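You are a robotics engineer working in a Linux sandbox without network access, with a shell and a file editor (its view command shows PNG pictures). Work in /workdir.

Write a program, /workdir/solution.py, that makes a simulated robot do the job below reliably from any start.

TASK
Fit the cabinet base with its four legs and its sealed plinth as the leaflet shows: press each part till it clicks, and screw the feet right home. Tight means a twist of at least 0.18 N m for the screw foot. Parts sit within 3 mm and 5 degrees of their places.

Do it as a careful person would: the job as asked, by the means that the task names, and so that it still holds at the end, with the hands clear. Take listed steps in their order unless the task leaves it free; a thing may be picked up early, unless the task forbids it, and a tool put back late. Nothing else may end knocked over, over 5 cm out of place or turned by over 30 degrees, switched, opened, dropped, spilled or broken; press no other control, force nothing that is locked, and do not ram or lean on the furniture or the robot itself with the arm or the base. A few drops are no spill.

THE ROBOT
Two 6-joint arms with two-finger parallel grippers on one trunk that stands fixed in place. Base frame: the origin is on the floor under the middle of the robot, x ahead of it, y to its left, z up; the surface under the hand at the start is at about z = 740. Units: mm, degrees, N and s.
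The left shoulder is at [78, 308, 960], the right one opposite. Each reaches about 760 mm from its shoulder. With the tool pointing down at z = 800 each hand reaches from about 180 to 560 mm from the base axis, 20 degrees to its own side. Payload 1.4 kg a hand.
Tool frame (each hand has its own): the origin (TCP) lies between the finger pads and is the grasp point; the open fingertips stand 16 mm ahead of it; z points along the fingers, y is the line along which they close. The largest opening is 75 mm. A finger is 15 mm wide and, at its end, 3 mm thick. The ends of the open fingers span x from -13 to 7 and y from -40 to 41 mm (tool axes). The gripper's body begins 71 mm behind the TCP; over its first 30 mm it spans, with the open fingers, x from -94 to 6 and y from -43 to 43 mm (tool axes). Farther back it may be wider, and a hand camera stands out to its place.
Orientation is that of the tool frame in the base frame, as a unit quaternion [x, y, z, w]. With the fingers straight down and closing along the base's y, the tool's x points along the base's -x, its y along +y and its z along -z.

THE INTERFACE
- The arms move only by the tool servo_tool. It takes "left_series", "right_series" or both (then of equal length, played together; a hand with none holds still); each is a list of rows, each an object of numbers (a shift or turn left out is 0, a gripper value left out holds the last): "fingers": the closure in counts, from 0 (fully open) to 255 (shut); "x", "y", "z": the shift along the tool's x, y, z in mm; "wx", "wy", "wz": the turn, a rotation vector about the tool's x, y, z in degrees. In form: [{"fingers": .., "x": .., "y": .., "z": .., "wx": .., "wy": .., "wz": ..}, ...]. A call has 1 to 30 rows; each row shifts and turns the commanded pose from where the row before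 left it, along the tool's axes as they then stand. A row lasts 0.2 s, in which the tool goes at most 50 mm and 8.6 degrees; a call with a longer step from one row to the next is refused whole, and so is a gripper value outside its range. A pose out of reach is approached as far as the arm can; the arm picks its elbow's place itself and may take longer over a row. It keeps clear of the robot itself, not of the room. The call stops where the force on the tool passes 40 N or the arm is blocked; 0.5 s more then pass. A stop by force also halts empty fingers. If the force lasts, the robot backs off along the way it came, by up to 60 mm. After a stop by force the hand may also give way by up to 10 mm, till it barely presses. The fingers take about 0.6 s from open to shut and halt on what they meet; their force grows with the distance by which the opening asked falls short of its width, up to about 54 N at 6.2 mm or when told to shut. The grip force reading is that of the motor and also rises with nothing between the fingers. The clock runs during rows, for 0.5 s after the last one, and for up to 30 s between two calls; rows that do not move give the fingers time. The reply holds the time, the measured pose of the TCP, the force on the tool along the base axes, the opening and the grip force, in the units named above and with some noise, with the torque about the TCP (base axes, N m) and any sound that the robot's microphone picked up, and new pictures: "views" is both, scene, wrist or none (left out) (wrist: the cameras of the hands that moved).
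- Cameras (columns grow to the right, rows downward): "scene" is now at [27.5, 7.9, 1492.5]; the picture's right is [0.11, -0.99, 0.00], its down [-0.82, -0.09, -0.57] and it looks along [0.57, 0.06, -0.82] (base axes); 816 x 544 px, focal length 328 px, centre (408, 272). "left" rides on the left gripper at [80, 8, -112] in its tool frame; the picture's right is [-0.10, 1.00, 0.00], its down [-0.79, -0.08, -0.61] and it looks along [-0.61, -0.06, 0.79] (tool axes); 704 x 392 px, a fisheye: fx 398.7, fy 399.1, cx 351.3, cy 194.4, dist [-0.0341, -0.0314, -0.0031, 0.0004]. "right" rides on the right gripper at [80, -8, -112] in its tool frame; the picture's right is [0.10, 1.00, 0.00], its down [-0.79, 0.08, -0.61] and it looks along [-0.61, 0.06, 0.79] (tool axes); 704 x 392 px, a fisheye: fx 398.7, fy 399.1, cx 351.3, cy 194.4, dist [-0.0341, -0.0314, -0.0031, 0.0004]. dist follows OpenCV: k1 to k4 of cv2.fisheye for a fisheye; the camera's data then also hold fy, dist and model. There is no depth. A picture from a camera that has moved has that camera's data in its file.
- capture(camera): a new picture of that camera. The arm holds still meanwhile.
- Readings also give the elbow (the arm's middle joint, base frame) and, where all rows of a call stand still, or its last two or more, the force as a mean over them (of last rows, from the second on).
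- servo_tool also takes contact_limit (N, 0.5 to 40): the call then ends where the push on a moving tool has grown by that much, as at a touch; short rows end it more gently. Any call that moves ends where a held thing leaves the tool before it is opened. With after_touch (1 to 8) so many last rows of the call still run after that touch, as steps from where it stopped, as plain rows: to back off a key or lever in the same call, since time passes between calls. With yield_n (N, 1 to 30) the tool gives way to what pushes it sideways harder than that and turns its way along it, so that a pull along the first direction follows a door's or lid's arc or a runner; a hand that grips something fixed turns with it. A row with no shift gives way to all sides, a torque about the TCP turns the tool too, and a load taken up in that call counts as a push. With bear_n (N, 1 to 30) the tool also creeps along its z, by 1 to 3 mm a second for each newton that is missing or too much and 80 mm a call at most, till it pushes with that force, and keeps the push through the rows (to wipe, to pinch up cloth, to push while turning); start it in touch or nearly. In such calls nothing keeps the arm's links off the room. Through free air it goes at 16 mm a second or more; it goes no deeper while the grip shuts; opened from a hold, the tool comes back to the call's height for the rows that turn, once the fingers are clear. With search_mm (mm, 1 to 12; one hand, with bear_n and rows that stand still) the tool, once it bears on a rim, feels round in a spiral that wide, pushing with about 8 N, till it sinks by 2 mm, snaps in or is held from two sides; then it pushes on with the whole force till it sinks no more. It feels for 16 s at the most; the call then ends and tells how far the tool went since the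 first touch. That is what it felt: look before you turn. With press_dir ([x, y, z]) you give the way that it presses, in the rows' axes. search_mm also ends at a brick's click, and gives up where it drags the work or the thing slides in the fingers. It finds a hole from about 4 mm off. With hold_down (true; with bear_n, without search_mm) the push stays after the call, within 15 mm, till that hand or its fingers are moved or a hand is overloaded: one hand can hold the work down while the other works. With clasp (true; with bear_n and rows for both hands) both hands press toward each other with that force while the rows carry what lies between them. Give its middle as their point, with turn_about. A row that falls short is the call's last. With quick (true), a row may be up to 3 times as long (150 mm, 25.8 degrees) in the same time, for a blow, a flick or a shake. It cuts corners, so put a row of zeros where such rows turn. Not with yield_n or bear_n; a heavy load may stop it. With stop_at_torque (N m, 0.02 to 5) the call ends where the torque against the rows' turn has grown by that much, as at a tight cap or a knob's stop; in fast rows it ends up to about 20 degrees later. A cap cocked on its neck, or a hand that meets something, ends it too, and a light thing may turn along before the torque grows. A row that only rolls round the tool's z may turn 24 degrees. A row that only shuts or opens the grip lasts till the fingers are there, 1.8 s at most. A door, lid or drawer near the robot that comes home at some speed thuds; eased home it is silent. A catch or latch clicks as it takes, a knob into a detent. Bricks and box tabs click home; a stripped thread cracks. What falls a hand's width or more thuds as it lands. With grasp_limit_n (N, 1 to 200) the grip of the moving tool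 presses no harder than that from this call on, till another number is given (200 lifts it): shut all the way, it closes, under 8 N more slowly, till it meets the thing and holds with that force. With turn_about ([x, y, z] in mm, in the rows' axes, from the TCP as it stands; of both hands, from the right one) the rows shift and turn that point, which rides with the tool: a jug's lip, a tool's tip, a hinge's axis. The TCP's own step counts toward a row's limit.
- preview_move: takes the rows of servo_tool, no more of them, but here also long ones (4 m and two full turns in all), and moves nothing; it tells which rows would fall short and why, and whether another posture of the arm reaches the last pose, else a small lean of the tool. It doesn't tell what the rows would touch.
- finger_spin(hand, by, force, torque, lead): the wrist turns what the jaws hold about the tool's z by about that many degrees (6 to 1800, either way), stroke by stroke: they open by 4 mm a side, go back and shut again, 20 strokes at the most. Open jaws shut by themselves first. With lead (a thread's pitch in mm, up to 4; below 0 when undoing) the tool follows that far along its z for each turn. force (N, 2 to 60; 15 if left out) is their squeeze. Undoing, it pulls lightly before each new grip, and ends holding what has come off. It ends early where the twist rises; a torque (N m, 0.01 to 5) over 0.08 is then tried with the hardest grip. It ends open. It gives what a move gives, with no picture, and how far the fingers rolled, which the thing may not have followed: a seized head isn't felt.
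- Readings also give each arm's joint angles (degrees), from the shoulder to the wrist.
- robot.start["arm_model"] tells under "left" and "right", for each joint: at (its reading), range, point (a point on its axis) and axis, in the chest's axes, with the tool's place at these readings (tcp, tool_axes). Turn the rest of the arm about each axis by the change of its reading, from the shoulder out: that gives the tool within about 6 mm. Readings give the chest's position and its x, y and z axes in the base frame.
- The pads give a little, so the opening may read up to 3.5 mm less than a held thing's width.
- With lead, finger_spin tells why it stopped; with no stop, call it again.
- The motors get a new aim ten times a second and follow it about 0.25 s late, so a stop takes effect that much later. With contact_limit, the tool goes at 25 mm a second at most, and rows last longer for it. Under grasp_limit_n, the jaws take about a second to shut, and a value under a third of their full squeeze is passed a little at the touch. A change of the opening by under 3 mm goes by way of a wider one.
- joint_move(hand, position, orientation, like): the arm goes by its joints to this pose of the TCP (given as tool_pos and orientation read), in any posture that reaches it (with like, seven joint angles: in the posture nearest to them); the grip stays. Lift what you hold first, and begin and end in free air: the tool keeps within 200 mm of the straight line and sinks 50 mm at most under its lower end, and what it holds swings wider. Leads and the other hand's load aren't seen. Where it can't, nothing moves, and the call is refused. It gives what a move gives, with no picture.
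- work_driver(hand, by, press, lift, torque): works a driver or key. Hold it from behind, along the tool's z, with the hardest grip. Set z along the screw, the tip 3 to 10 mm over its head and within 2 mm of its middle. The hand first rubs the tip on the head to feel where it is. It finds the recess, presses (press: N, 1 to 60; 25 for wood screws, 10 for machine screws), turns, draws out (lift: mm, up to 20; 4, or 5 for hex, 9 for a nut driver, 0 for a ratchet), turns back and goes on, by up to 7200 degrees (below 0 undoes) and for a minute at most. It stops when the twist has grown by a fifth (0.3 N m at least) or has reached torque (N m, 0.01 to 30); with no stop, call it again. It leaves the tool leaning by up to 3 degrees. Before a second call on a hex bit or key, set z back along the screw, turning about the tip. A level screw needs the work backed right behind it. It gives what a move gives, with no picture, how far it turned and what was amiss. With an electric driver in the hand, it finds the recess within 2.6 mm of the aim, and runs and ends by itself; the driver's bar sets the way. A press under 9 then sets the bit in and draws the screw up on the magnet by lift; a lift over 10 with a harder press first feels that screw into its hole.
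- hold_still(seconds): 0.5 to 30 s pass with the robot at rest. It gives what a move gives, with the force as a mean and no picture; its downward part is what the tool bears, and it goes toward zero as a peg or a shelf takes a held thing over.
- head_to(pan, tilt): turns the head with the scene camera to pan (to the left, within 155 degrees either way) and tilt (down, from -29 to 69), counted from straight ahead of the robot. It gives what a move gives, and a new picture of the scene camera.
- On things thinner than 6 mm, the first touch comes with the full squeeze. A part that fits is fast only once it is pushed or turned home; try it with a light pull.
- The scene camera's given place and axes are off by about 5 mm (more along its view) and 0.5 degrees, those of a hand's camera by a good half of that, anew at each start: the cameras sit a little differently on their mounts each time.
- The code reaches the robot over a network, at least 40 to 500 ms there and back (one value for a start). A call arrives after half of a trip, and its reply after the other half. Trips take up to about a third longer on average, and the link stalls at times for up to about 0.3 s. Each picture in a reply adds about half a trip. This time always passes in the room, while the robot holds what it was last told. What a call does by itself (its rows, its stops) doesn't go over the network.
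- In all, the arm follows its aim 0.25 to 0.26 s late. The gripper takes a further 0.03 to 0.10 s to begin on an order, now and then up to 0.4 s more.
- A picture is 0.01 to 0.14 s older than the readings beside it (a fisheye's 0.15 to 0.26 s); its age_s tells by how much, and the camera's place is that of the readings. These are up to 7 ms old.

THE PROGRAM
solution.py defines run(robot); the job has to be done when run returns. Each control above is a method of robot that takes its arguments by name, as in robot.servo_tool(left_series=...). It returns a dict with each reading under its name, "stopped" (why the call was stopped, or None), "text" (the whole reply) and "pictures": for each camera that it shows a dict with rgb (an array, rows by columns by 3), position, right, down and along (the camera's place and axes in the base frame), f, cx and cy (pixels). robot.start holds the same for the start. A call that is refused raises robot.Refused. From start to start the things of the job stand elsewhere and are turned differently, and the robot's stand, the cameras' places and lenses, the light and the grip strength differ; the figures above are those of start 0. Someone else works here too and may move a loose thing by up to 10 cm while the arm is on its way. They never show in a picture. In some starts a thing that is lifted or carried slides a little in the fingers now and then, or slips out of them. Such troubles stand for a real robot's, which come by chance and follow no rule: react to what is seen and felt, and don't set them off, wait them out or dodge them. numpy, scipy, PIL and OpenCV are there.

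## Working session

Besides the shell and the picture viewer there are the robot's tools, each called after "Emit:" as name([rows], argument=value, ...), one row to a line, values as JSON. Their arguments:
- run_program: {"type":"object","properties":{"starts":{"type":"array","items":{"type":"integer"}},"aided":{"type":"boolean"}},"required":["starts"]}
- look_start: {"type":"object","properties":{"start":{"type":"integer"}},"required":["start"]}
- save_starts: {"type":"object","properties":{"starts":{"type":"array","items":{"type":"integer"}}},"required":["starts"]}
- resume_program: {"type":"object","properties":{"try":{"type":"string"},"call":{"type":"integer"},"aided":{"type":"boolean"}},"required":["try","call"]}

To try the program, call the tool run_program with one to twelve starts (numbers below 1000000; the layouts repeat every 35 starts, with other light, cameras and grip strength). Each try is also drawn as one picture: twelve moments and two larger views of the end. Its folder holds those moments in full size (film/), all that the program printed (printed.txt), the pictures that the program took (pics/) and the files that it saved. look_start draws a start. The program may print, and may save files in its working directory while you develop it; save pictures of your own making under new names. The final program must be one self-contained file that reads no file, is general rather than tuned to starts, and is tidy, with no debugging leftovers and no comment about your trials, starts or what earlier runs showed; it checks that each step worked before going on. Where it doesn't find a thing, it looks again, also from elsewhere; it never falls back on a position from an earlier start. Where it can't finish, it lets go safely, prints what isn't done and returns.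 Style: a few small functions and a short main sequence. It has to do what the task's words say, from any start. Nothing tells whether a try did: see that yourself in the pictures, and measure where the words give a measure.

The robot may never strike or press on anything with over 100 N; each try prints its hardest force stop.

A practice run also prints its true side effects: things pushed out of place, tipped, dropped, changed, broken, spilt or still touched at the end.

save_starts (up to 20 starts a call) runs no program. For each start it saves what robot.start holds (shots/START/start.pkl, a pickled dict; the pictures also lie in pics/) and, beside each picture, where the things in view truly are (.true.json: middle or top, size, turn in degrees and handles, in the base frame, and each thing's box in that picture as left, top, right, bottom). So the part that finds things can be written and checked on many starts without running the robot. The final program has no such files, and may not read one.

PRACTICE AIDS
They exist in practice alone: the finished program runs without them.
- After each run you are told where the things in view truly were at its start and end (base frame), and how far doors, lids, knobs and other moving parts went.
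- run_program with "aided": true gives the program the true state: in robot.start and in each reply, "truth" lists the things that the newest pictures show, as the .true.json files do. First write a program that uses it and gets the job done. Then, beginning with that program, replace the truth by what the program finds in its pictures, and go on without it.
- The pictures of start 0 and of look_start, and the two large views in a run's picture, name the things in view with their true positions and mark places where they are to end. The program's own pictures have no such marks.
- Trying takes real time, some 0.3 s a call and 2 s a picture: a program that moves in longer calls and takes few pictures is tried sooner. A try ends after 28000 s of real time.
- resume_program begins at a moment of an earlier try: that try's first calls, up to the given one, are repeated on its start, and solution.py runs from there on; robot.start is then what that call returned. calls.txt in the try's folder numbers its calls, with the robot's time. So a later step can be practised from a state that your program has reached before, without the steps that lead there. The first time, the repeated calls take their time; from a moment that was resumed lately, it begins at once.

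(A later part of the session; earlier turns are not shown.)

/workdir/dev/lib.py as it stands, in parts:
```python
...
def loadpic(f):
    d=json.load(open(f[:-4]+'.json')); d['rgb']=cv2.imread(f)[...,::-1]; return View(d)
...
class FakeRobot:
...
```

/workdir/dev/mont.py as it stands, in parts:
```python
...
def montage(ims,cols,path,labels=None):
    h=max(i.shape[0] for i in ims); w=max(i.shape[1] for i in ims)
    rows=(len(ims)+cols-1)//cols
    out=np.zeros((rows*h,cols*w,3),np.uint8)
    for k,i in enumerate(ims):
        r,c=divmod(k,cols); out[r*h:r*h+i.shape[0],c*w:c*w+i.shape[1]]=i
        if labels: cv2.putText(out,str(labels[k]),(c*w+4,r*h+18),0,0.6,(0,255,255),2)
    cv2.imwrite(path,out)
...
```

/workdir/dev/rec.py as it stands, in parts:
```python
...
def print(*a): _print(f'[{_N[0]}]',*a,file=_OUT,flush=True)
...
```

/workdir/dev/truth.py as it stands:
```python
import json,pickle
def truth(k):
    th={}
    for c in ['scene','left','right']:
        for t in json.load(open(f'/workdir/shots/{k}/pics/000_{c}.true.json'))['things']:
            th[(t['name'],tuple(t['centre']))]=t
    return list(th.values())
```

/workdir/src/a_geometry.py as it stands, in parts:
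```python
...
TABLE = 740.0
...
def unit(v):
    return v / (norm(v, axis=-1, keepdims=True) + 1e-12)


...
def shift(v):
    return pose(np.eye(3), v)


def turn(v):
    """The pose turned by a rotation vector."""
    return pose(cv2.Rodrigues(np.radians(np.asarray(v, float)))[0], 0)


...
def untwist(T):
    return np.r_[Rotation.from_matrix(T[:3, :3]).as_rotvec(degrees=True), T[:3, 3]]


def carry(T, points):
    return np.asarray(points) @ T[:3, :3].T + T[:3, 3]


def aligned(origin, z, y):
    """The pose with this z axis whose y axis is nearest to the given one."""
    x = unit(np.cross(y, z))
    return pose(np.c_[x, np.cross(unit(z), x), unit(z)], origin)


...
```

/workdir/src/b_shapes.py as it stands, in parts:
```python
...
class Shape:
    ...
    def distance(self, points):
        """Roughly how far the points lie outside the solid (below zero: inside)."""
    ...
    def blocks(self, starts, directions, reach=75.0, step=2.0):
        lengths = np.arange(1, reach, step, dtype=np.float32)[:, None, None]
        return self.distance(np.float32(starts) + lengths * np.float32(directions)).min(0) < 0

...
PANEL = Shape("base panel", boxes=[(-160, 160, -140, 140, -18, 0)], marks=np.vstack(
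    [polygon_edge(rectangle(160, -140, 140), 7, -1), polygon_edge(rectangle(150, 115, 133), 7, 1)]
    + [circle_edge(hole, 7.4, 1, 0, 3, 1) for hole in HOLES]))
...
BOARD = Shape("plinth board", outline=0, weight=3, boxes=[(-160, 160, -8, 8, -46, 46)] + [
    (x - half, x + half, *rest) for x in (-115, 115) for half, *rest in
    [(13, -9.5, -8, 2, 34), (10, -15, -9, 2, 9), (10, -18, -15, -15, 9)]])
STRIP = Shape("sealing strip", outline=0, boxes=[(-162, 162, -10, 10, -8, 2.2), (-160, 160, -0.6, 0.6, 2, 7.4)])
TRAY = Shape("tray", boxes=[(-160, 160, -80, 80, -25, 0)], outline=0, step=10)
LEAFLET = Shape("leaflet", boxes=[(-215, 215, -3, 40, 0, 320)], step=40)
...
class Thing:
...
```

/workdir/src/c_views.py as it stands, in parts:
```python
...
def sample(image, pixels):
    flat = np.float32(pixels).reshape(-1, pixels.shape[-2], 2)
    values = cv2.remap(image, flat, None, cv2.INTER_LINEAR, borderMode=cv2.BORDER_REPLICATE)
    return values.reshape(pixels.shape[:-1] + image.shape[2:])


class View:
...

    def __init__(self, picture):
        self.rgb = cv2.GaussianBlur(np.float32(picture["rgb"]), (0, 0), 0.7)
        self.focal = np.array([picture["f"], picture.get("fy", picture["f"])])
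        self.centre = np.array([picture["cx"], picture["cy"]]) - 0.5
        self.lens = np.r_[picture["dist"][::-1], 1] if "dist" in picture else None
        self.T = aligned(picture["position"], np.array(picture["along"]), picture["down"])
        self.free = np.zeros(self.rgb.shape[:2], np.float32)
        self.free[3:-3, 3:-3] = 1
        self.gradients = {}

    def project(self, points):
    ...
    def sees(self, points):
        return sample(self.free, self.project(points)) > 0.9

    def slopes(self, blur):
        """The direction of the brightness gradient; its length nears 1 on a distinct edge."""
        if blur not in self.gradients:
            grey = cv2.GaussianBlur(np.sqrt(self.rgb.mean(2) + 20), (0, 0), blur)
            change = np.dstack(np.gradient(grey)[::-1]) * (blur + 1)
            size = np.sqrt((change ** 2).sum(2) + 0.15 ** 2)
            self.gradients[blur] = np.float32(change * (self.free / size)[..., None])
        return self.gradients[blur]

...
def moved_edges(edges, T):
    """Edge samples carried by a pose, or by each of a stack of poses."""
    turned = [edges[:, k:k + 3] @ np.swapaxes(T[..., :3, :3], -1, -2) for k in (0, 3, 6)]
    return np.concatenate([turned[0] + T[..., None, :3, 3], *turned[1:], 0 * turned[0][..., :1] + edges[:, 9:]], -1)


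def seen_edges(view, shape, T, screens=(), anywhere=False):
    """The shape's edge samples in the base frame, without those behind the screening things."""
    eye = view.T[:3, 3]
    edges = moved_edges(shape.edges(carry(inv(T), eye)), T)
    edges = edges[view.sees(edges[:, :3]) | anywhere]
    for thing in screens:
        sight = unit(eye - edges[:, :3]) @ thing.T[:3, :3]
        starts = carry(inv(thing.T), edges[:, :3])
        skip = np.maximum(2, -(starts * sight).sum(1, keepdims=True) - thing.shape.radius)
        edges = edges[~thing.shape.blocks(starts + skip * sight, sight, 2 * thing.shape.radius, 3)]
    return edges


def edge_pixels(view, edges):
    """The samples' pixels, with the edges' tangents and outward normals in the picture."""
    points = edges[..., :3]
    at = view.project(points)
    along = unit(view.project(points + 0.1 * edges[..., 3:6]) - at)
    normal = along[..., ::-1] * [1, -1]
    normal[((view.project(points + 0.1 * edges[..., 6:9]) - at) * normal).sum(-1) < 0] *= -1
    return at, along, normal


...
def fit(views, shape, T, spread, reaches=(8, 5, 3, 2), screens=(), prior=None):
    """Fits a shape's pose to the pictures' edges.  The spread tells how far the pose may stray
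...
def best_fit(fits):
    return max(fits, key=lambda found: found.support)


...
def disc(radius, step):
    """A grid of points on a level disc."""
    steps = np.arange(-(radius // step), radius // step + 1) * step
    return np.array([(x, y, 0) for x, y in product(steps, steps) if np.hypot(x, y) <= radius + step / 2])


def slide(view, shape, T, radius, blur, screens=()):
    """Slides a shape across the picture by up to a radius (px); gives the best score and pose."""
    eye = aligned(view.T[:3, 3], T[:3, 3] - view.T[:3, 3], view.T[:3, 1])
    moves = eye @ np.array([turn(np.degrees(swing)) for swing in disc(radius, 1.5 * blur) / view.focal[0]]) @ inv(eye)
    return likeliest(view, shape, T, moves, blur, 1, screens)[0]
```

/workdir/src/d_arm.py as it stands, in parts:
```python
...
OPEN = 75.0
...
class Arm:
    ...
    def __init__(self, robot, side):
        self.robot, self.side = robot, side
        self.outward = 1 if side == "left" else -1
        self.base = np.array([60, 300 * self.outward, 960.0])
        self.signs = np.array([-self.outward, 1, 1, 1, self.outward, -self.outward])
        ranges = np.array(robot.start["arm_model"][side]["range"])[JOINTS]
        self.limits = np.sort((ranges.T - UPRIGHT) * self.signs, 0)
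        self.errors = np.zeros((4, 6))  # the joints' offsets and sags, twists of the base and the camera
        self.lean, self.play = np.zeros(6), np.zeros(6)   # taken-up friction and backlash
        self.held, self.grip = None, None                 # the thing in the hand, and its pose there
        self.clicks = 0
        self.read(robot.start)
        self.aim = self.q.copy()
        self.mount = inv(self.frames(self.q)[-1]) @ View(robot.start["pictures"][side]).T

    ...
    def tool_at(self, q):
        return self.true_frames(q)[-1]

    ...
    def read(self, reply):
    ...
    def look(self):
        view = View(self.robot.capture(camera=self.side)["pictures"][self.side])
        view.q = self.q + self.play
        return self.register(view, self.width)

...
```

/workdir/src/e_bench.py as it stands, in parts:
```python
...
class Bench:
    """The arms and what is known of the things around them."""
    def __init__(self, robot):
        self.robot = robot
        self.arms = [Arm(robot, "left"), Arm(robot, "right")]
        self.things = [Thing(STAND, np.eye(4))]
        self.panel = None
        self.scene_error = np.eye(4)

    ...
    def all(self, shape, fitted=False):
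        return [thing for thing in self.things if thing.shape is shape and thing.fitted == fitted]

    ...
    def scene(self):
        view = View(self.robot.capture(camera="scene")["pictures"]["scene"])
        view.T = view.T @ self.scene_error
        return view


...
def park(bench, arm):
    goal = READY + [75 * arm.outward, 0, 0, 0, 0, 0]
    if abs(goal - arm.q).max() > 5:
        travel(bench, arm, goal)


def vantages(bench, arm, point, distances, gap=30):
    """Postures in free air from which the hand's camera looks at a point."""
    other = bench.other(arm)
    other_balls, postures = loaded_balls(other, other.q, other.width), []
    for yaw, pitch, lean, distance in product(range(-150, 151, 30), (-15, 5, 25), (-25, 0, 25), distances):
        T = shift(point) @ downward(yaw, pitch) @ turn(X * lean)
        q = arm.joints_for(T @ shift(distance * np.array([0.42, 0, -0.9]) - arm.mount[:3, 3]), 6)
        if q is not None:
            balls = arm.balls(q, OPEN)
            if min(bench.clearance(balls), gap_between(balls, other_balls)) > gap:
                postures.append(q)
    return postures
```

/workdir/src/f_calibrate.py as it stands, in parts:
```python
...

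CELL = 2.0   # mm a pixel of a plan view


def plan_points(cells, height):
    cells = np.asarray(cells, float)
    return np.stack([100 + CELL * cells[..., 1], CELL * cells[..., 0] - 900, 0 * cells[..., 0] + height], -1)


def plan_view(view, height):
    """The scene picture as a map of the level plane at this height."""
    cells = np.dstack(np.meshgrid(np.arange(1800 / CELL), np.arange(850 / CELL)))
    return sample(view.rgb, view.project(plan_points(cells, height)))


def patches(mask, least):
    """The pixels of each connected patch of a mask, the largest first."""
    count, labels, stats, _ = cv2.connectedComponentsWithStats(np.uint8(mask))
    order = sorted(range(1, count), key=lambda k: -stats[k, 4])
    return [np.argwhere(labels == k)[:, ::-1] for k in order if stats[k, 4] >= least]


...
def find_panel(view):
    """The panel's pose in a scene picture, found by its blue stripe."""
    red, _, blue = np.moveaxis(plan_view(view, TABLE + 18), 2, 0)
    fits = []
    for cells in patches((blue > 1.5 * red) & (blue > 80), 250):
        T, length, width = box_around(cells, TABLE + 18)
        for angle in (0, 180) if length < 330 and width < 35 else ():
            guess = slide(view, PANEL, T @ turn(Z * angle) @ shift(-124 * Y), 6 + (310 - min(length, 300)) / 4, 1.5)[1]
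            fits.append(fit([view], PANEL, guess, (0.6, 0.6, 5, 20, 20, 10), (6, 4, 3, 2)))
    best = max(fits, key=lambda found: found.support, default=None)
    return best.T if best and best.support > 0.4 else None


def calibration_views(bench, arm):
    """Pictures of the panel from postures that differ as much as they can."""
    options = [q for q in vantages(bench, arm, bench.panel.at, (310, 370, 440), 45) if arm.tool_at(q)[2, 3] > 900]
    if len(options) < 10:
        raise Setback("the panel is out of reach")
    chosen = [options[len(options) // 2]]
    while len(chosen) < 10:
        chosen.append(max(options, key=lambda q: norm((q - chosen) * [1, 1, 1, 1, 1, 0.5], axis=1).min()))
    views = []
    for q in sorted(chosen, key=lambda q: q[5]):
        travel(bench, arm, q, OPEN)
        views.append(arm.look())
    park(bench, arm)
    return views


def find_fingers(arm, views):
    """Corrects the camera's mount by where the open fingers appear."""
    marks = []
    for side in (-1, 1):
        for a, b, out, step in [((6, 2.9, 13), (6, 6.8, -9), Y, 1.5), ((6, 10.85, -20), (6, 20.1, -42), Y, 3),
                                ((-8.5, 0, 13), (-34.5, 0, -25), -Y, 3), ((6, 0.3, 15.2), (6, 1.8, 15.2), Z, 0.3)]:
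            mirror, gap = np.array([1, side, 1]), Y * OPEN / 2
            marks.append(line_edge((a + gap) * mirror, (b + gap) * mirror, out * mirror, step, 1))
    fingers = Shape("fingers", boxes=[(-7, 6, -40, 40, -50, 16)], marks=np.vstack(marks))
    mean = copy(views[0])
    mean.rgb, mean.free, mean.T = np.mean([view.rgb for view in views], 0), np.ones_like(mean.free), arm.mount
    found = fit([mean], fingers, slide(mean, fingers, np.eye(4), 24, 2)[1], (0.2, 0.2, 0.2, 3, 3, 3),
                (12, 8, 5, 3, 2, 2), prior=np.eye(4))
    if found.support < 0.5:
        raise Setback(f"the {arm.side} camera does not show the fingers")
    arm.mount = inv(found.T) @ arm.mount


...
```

View /tmp/m.png

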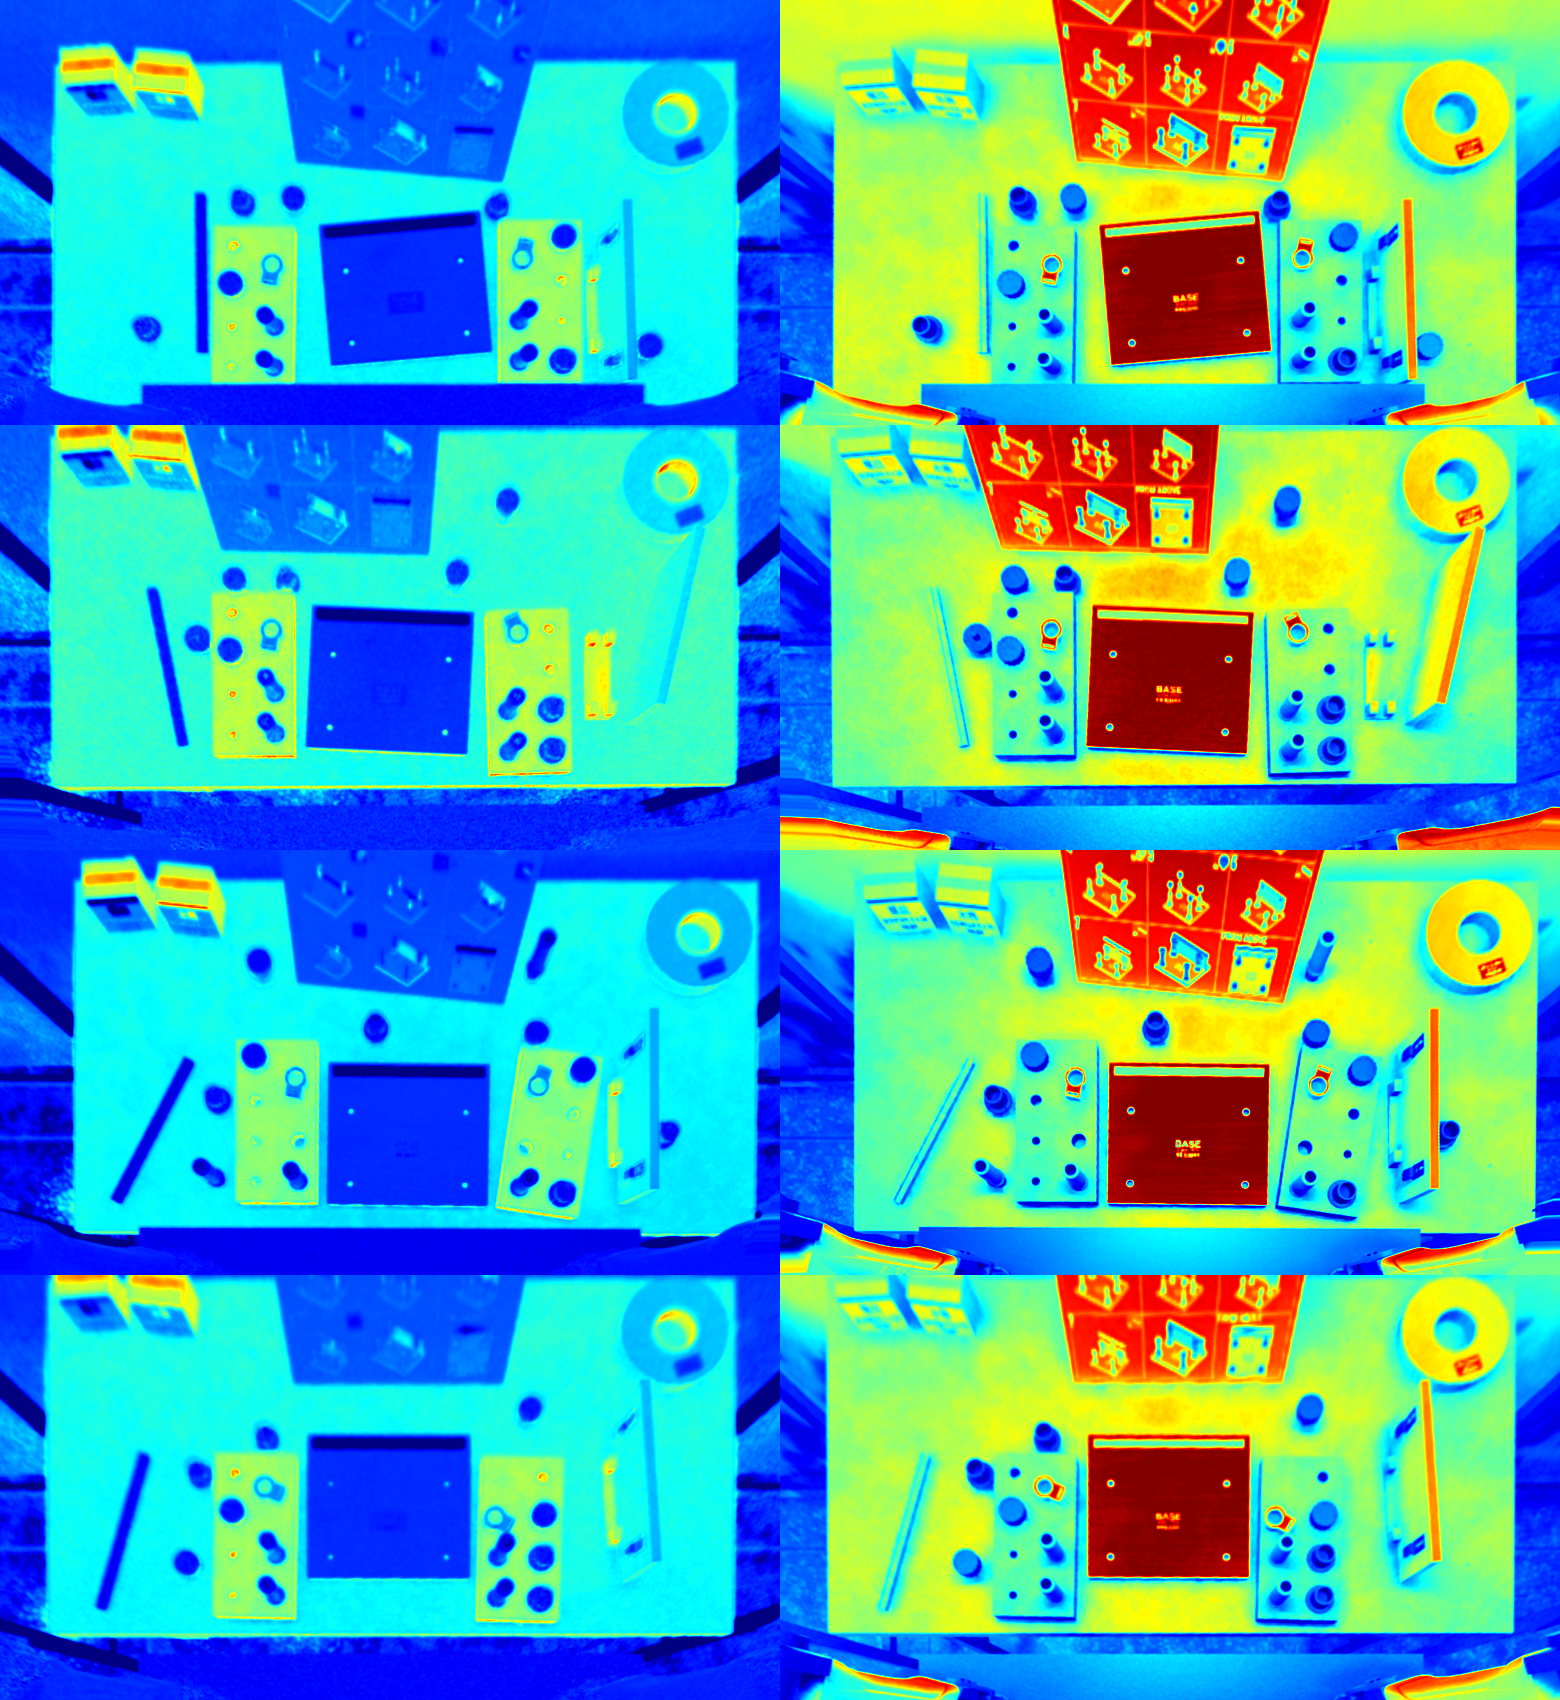

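```bash
cd /workdir && python3 - <<'EOF'
s=open('src/f_calibrate.py').read()
s=s.replace('''def plan_view(view, height):
    """The scene picture as a map of the level plane at this height."""
    cells = np.dstack(np.meshgrid(np.arange(1800 / CELL), np.arange(850 / CELL)))
    return sample(view.rgb, view.project(plan_points(cells, height)))
''','''def plan_view(view, image, height):
    """An image of the scene as a map of the level plane at this height."""
    return sample(image, view.project(plan_points(CELLS, height)))
''').replace('''CELL = 2.0   # mm a pixel of a plan view
''','''CELL = 2.0   # mm a pixel of a plan view
CELLS = np.dstack(np.meshgrid(np.arange(1800 / CELL), np.arange(850 / CELL)))
''').replace("plan_view(view, TABLE + 18)","plan_view(view, view.rgb, TABLE + 18)")
s=s.replace('''        find_fingers(arm, views)
''','''        find_fingers(arm, views)
        arm.white = white_of(views, seen)
''').replace('''def calibration_views(''','''def white_of(views, panel):
    """The colour that the white panel has for a camera."""
    points = carry(panel, disc(110, 20))
    return np.median(np.vstack([sample(view.rgb, view.project(points))[view.sees(points)] for view in views]), 0)


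def calibration_views(''')
open('src/f_calibrate.py','w').write(s)
s=open('src/c_views.py').read()
s=s.replace("def __init__(self, picture):\n","def __init__(self, picture, white=None):\n        self.white = white\n")
s=s.replace('''    def slopes(self, blur):''','''    def tones(self):
        """Maps of how warm (0: grey) and how bright (1: the panel's white) the picture is."""
        red, green, blue = np.moveaxis(self.rgb / self.white, 2, 0)
        return (red - blue) / (red + blue + 0.1), green.copy()

    def slopes(self, blur):''')
a=s.index('def seen_edges('); b=s.index('def edge_pixels(')
s=s[:a]+'''def unscreened(eye, points, screens):
    """Which of the points lie behind none of the screening things."""
    clear = np.ones(len(points), bool)
    for thing in screens:
        starts, sight = carry(inv(thing.T), points), unit(eye - points) @ thing.T[:3, :3]
        near = norm(np.cross(starts, sight), axis=1) < thing.shape.radius
        if near.any():
            starts, sight = starts[near], sight[near]
            skip = np.maximum(2, -(starts * sight).sum(1, keepdims=True) - thing.shape.radius)
            clear[near] &= ~thing.shape.blocks(starts + skip * sight, sight, 2 * thing.shape.radius, 3)
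    return clear


def seen_edges(view, shape, T, screens=(), anywhere=False):
    """The shape's edge samples in the base frame, without those behind the screening things."""
    eye = view.T[:3, 3]
    edges = moved_edges(shape.edges(carry(inv(T), eye)), T)
    edges = edges[view.sees(edges[:, :3]) | anywhere]
    return edges[unscreened(eye, edges[:, :3], screens)]


'''+s[b:]
open('src/c_views.py','w').write(s)
s=open('src/d_arm.py').read()
s=s.replace('''["pictures"][self.side])
        view.q''','''["pictures"][self.side], self.white)
        view.q''').replace("        self.clicks = 0\n","        self.clicks, self.white = 0, None\n")
open('src/d_arm.py','w').write(s)
s=open('src/e_bench.py').read()
s=s.replace('''["pictures"]["scene"])''','''["pictures"]["scene"], self.white)''').replace("self.panel = None\n","self.panel = self.white = None\n")
s=s.replace('''        if q is not None:
            balls = arm.balls(q, OPEN)''','''        if q is not None and arm.tool_at(q)[2, 3] > TABLE + 125:
            balls = arm.balls(q, OPEN)''')
open('src/e_bench.py','w').write(s)
EOF
cat > src/g_survey.py <<'EOF'
# ---------------------------------------------------------------- finding the large things

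def best_boxes(view, feature, height, length, width, count):
    """The poses of the level rectangles in which a feature stands out most from all round them."""
    plan, size, best = cv2.pyrDown(plan_view(view, np.float32(feature), height)), 2 * CELL, []
    long, wide = round(length / size), round(width / size)
    for angle in np.arange(0, 180, 1.5):
        warp = cv2.getRotationMatrix2D((225, 106), angle, 1) + [[0, 0, 25], [0, 0, 144]]
        turned = cv2.warpAffine(plan, warp, (500, 500))
        inside, around = (cv2.boxFilter(turned, -1, (long + k, wide + k), normalize=False) for k in (0, 8))
        score = inside / (long * wide) - (around - inside) / (8 * (long + wide + 8))
        for _ in range(count):
            _, top, _, at = cv2.minMaxLoc(score)
            best.append((-top, angle, plan_points(2 * cv2.invertAffineTransform(warp) @ [*at, 1], height)))
            cv2.circle(score, at, 35, -1, -1)
    poses = []
    for _, angle, centre in sorted(best, key=lambda box: box[0]):
        if all(norm(centre - T[:3, 3]) > width + 30 for T in poses):
            poses.append(shift(centre) @ turn(Z * (90 - angle)))
    return poses[:count]


def table_top(scene):
    """The corners of the table, and a mask of it in the scene picture."""
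    cells = patches(plan_view(scene, cv2.blur(scene.tones()[0], (3, 3)), TABLE) > 0.07, 0)[0]
    corners = plan_points(cv2.boxPoints(cv2.minAreaRect(np.float32(cells))), TABLE)
    return corners, cv2.fillConvexPoly(np.zeros_like(scene.free), np.int32(scene.project(corners)), 1) > 0


def find_furnishings(bench, scene):
    """Finds the two trays and the leaflet, which the hands have to keep off."""
    (warmth, brightness), top = scene.tones(), table_top(scene)[1]
    brown = np.clip(warmth - np.median(warmth[top]), 0.02, 0.09) * top
    bench.things += [Thing(TRAY, T) for T in best_boxes(scene, brown, TABLE + 25, 320, 160, 2)]
    paper = plan_view(scene, np.float32((warmth < 0.06) & (brightness > 0.65) & top), TABLE)
    paper[PANEL.distance(carry(inv(bench.panel.T), plan_points(CELLS, TABLE))) < 25] = 0
    for cells in patches(cv2.blur(paper, (7, 7)) > 0.45, 3000)[:1]:
        points = plan_points(cells, TABLE)
        a, b = (points[np.argmin(points @ [1, side, 0])] for side in (-0.6, 0.6))
        bench.things.append(Thing(LEAFLET, aligned((a + b) / 2, Z, np.cross(a - b, Z))))


def find_long(scene, shape):
    """The likeliest pose of the board, by its bright top edge, or of the grey strip."""
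    (warmth, brightness), top = scene.tones(), table_top(scene)[1]
    if shape is BOARD:
        feature = np.where((warmth > 0.04) & top, brightness - 3 * warmth, 0).clip(0, 1)
        guesses = [T @ shift(-46 * Z) @ turn(Z * angle) for angle in (0, 180)
                   for T in best_boxes(scene, feature, TABLE + 96, 320, 16, 3)]
    else:
        guesses = best_boxes(scene, (warmth < 0.05) & (brightness < 0.7) | ~top, TABLE + 8, 324, 20, 3)
    return best_fit(fit([scene], shape, slide(scene, shape, T, 5, 1)[1], (0.3, 0.3, 3, 9, 9, 2), (4, 3, 2))
                    for T in guesses)


EOF
cat > dev/t36.py <<'EOF'
from lib import *
from truth import truth
import time
ims=[]
for f in sys.argv[1:]:
    k=int(f.split('start')[1].split('/')[0].split('_')[0])%35
    b=Bench(FakeRobot(k)); v=loadpic(f); b.panel=Thing(PANEL,find_panel(v)); v.white=white_of([v],b.panel.T); t0=time.time()
    find_furnishings(b,v); F=[find_long(v,s) for s in (BOARD,STRIP)]
    print(k,round(time.time()-t0,1),[(round(x.support,2),untwist(x.T)[2:].round().tolist()) for x in F],[(t['yaw'],t['centre']) for t in truth(k) if 'board' in t['name'] or 'seal' in t['name']])
    im=np.ascontiguousarray(np.uint8(v.rgb[...,::-1]))
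    for s,T in [(t.shape,t.T) for t in b.things]+[(BOARD,F[0].T),(STRIP,F[1].T)]:
        for u in v.project(seen_edges(v,s,T)[:,:3]): cv2.circle(im,tuple(int(x*8) for x in u),7,(0,0,255),-1,cv2.LINE_AA,3)
    cv2.polylines(im,[np.int32(v.project(table_top(v)[0]))],True,(0,255,0)); ims.append(im[120:480])
montage(ims,2,'/tmp/m.png',['']*len(ims))
EOF
cd dev; python3 t36.py ../runs/014_start{2,6,17}/pics/004_scene.png ../runs/005_start{29,15}/pics/004_scene.png ../runs/004_start24/pics/097_scene.png
```

```text
2 1.3 [(0.74, [-178.0, 333.0, -431.0, 790.0]), (0.8, [-1.0, 506.0, 898.0, 762.0])] [(-178.0, [335.0, -416.0, 792.0])]
6 1.3 [(0.75, [4.0, 509.0, -470.0, 788.0]), (0.82, [90.0, 625.0, 1.0, 754.0])] [(-176.0, [490.0, -455.0, 792.0])]
17 1.9 [(0.54, [-10.0, 708.0, -128.0, 798.0]), (0.46, [-17.0, 519.0, 486.0, 740.0])] [(164.0, [443.0, -449.0, 792.0])]
29 1.9 [(0.84, [-13.0, 512.0, -524.0, 789.0]), (0.72, [88.0, 577.0, -7.0, 753.0])] [(-13.0, [503.0, -519.0, 786.0])]
15 2.1 [(0.76, [-180.0, 406.0, -474.0, 790.0]), (0.81, [89.0, 515.0, -39.0, 753.0])] [(-179.0, [398.0, -465.0, 792.0])]
24 2.3 [(0.76, [170.0, 301.0, -488.0, 787.0]), (0.81, [85.0, 427.0, -70.0, 750.0])] [(171.0, [315.0, -480.0, 792.0])]
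```

View /tmp/m.png

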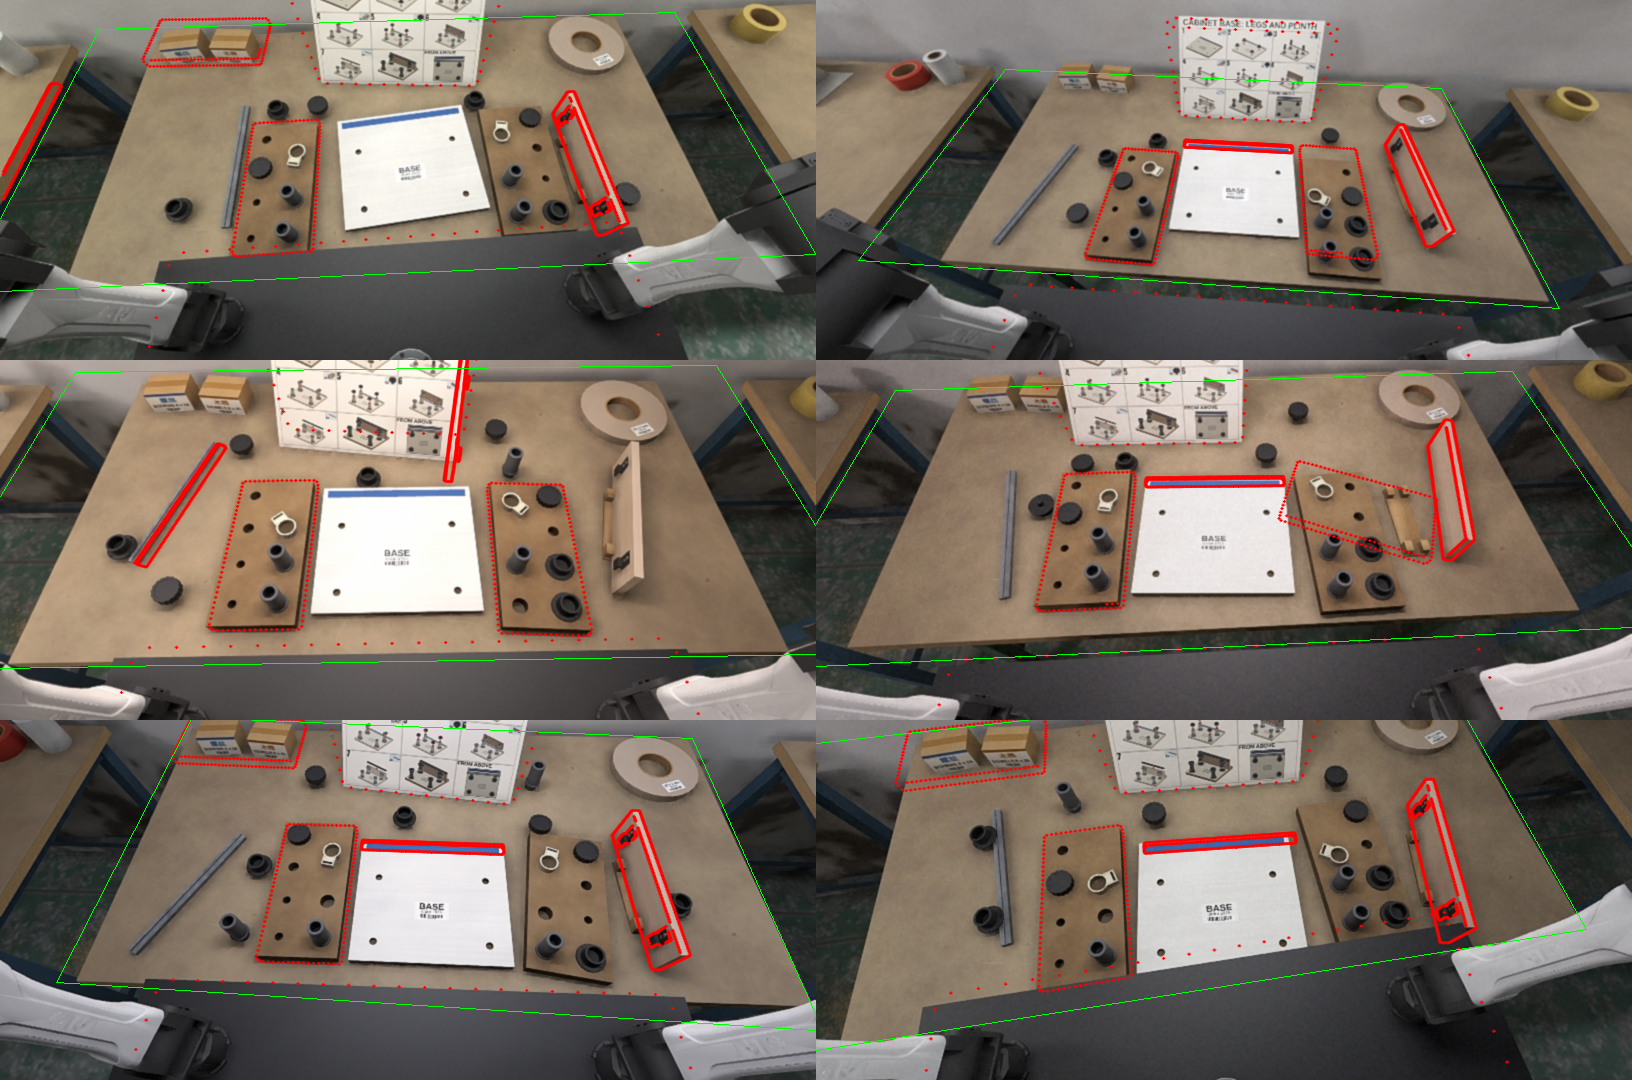

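```bash
cd /workdir && python3 - <<'EOF'
s=open('src/f_calibrate.py').read()
s=s.replace("        arm.white = white_of(views, seen)\n","")
a=s.index('def white_of('); b=s.index('def calibration_views(')
s=s[:a]+s[b:]
open('src/f_calibrate.py','w').write(s)
s=open('src/c_views.py').read()
s=s.replace("def __init__(self, picture, white=None):\n        self.white = white\n","def __init__(self, picture):\n")
a=s.index('    def tones('); b=s.index('    def slopes(')
s=s[:a]+'''    def tones(self, bare):
        """Maps of the picture's warmth and brightness, which are 0 and 1 at points of bare table."""
        colours = sample(self.rgb, self.project(bare))[self.sees(bare)]
        table = np.median(colours if len(colours) > 9 else self.rgb[self.free > 0], 0) + 10
        red, green, blue = np.moveaxis((self.rgb + 10) / table, 2, 0)
        return (red - blue) / (red + blue), green.copy()

'''+s[b:]
open('src/c_views.py','w').write(s)
s=open('src/d_arm.py').read()
s=s.replace(", self.white)",")").replace("self.clicks, self.white = 0, None","self.clicks = 0")
open('src/d_arm.py','w').write(s)
s=open('src/e_bench.py').read()
s=s.replace(", self.white)",")").replace("self.panel = self.white = None\n","self.panel = None\n        self.table, self.bare = None, None    # the table's corners, and the points of it that lie bare\n")
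open('src/e_bench.py','w').write(s)
s=open('src/g_survey.py').read()
a=s.index('def table_top(')
s=s[:a]+'''def opened(mask, size):
    return cv2.morphologyEx(np.uint8(mask), cv2.MORPH_OPEN, np.ones((size, size)))


def grey_map(warmth, brightness):
    """How much each pixel has the colour of the grey parts (0 to 1)."""
    return (np.clip((-0.04 - warmth) / 0.05, 0, 1) * (warmth > -0.35) * (brightness < 0.95)).astype(np.float32)


def overview(bench):
    """A scene picture of the table's top alone, with the arms out of the way."""
    for arm in bench.arms:
        park(bench, arm)
    scene = bench.scene()
    warmth, brightness = scene.tones(bench.panel.at + disc(100, 4) * [2, 7, 0])
    plain = plan_view(scene, np.float32((abs(cv2.blur(warmth, (3, 3))) < 0.04) & (brightness > 0.6)), TABLE) > 0.5
    cells = patches(opened(plan_view(scene, warmth, TABLE) > 0, 5) | opened(plain, 9), 5000)
    points = [plan_points(patch, TABLE) for patch in cells]
    points = np.vstack([patch for patch in points if norm(patch.mean(0) - bench.panel.at) < 650])
    (x0, y0, _), (x1, y1, _) = np.percentile(points, (0.2, 99.5), axis=0)
    bench.table = np.array([(x0, y0, TABLE), (x0, y1, TABLE), (x1, y1, TABLE), (x1, y0, TABLE)])
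    scene.free *= cv2.fillConvexPoly(0 * scene.free, np.int32(scene.project(bench.table)), 1)
    bare = plan_points(CELLS, TABLE)[::5, ::5][plain[::5, ::5]]
    bench.bare = bare[scene.sees(bare)]
    return scene


def find_furnishings(bench, scene):
    """Finds the two trays and the leaflet, which the hands have to keep off."""
    warmth, brightness = scene.tones(bench.bare)
    from_panel = PANEL.distance(carry(inv(bench.panel.T), plan_points(CELLS, TABLE)))
    brown = np.clip((warmth - 0.02) / 0.06, 0, 1) + 0.6 * grey_map(warmth, brightness) * scene.free
    trays = best_boxes(plan_view(scene, brown, TABLE + 25) * (from_panel < 260), TABLE + 25, 320, 160, 2)
    bench.things += [Thing(TRAY, fit([scene], TRAY, T, (0.1, 0.1, 3, 9, 9, 0.1), (4, 3, 2)).T) for T in trays]
    paper = plan_view(scene, scene.free * (warmth < -0.08) * (brightness > 1), TABLE) * (from_panel > 25)
    for cells in patches(cv2.blur(paper, (7, 7)) > 0.45, 3000):
        points = plan_points(cells, TABLE)
        a, b = (points[np.argmin(points @ [1, side, 0])] for side in (-0.6, 0.6))
        if norm(a - b) > 300:
            bench.things.append(Thing(LEAFLET, aligned((a + b) / 2, Z, np.cross(a - b, Z))))


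def find_long(bench, scene, shape):
    """Where the scene picture has the board, by its pale top edge, or the grey strip."""
    warmth, brightness = scene.tones(bench.bare)
    if shape is STRIP:
        feature, height, size = grey_map(warmth, brightness) * (brightness > 0.35), 8, (324, 20)
    else:
        feature, height, size = np.clip(brightness - 6 * warmth - 1, 0, 0.7), 96, (320, 16)
    feature = np.where(scene.free, feature, feature.max())
    T = best_boxes(plan_view(scene, feature, TABLE + height), TABLE + height, *size, 1)[0]
    return T @ shift(-46 * Z * (shape is BOARD))


'''
a=s.index('def best_boxes('); b=s.index('        for _ in range(count):')
s=s[:a]+'''def best_boxes(plan, height, length, width, count):
    """The poses of the level rectangles of a plan view that stand out most from all round them."""
    plan, long, wide, best = cv2.pyrDown(np.float32(plan)), round(length / CELL / 2), round(width / CELL / 2), []
    for angle in np.arange(0, 180, 1.5):
        warp = cv2.getRotationMatrix2D((225, 106), angle, 1) + [[0, 0, 25], [0, 0, 144]]
        turned = cv2.warpAffine(plan, warp, (500, 500), borderMode=cv2.BORDER_REPLICATE)
        sides, ends = cv2.blur(turned, (long, 3)), cv2.blur(turned, (3, wide))
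        score = (cv2.blur(turned, (long, wide | 1))
                 - np.maximum(*(np.roll(sides, way * (wide // 2 + 3), 0) for way in (-1, 1))) * 0.8
                 - sum(np.roll(ends, way * (long // 2 + 2), 1) for way in (-1, 1)) * 0.1)
'''+s[b:]
open('src/g_survey.py','w').write(s)
EOF
cat > dev/t36.py <<'EOF'
from lib import *
import lib
from truth import truth
import time
ims=[]; lib.park=lambda *a:0
for f in sys.argv[1:]:
    k=int(f.split('start')[1].split('/')[0].split('_')[0])%35
    b=Bench(FakeRobot(k)); b.scene=lambda:loadpic(f); b.panel=Thing(PANEL,find_panel(b.scene())); t0=time.time(); v=overview(b)
    find_furnishings(b,v); F=[find_long(b,v,s) for s in (BOARD,STRIP)]
    print(k,round(time.time()-t0,1),[untwist(x)[2:].round().tolist() for x in F],[(t['yaw'],t['centre']) for t in truth(k) if 'board' in t['name'] or 'seal' in t['name']])
    im=np.ascontiguousarray(np.uint8(v.rgb[...,::-1])); im[...,0]=np.maximum(im[...,0],255*grey_map(*v.tones(b.bare))*v.free)
    for s,T in [(t.shape,t.T) for t in b.things]+[(BOARD,F[0]),(STRIP,F[1])]:
        for u in v.project(seen_edges(v,s,T)[::1+2*(s.step<5),:3]): cv2.circle(im,tuple(int(x*8) for x in u),7,(0,0,255),-1,cv2.LINE_AA,3)
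    cv2.polylines(im,[np.int32(v.project(b.table))],True,(0,255,0)); ims.append(im[120:480])
montage(ims,2,'/tmp/m.png',['']*len(ims))
EOF
cd dev; python3 t36.py ../runs/014_start{2,6,17}/pics/004_scene.png ../runs/005_start{29,15}/pics/004_scene.png ../runs/004_start24/pics/097_scene.png
```

```text
2 1.0 [[2.0, 335.0, -429.0, 790.0], [0.0, 408.0, 380.0, 748.0]] [(-178.0, [335.0, -416.0, 792.0])]
6 1.0 [[-15.0, 408.0, 478.0, 790.0], [-15.0, 441.0, 540.0, 748.0]] [(-176.0, [490.0, -455.0, 792.0])]
17 1.1 [[-17.0, 478.0, 435.0, 790.0], [-17.0, 516.0, 495.0, 748.0]] [(164.0, [443.0, -449.0, 792.0])]
29 1.1 [[12.0, 434.0, 402.0, 790.0], [11.0, 470.0, 446.0, 748.0]] [(-13.0, [503.0, -519.0, 786.0])]
15 1.1 [[-27.0, 361.0, 420.0, 790.0], [-27.0, 392.0, 480.0, 748.0]] [(-179.0, [398.0, -465.0, 792.0])]
24 1.3 [[-9.0, 310.0, -484.0, 790.0], [9.0, 430.0, 386.0, 748.0]] [(171.0, [315.0, -480.0, 792.0])]
```

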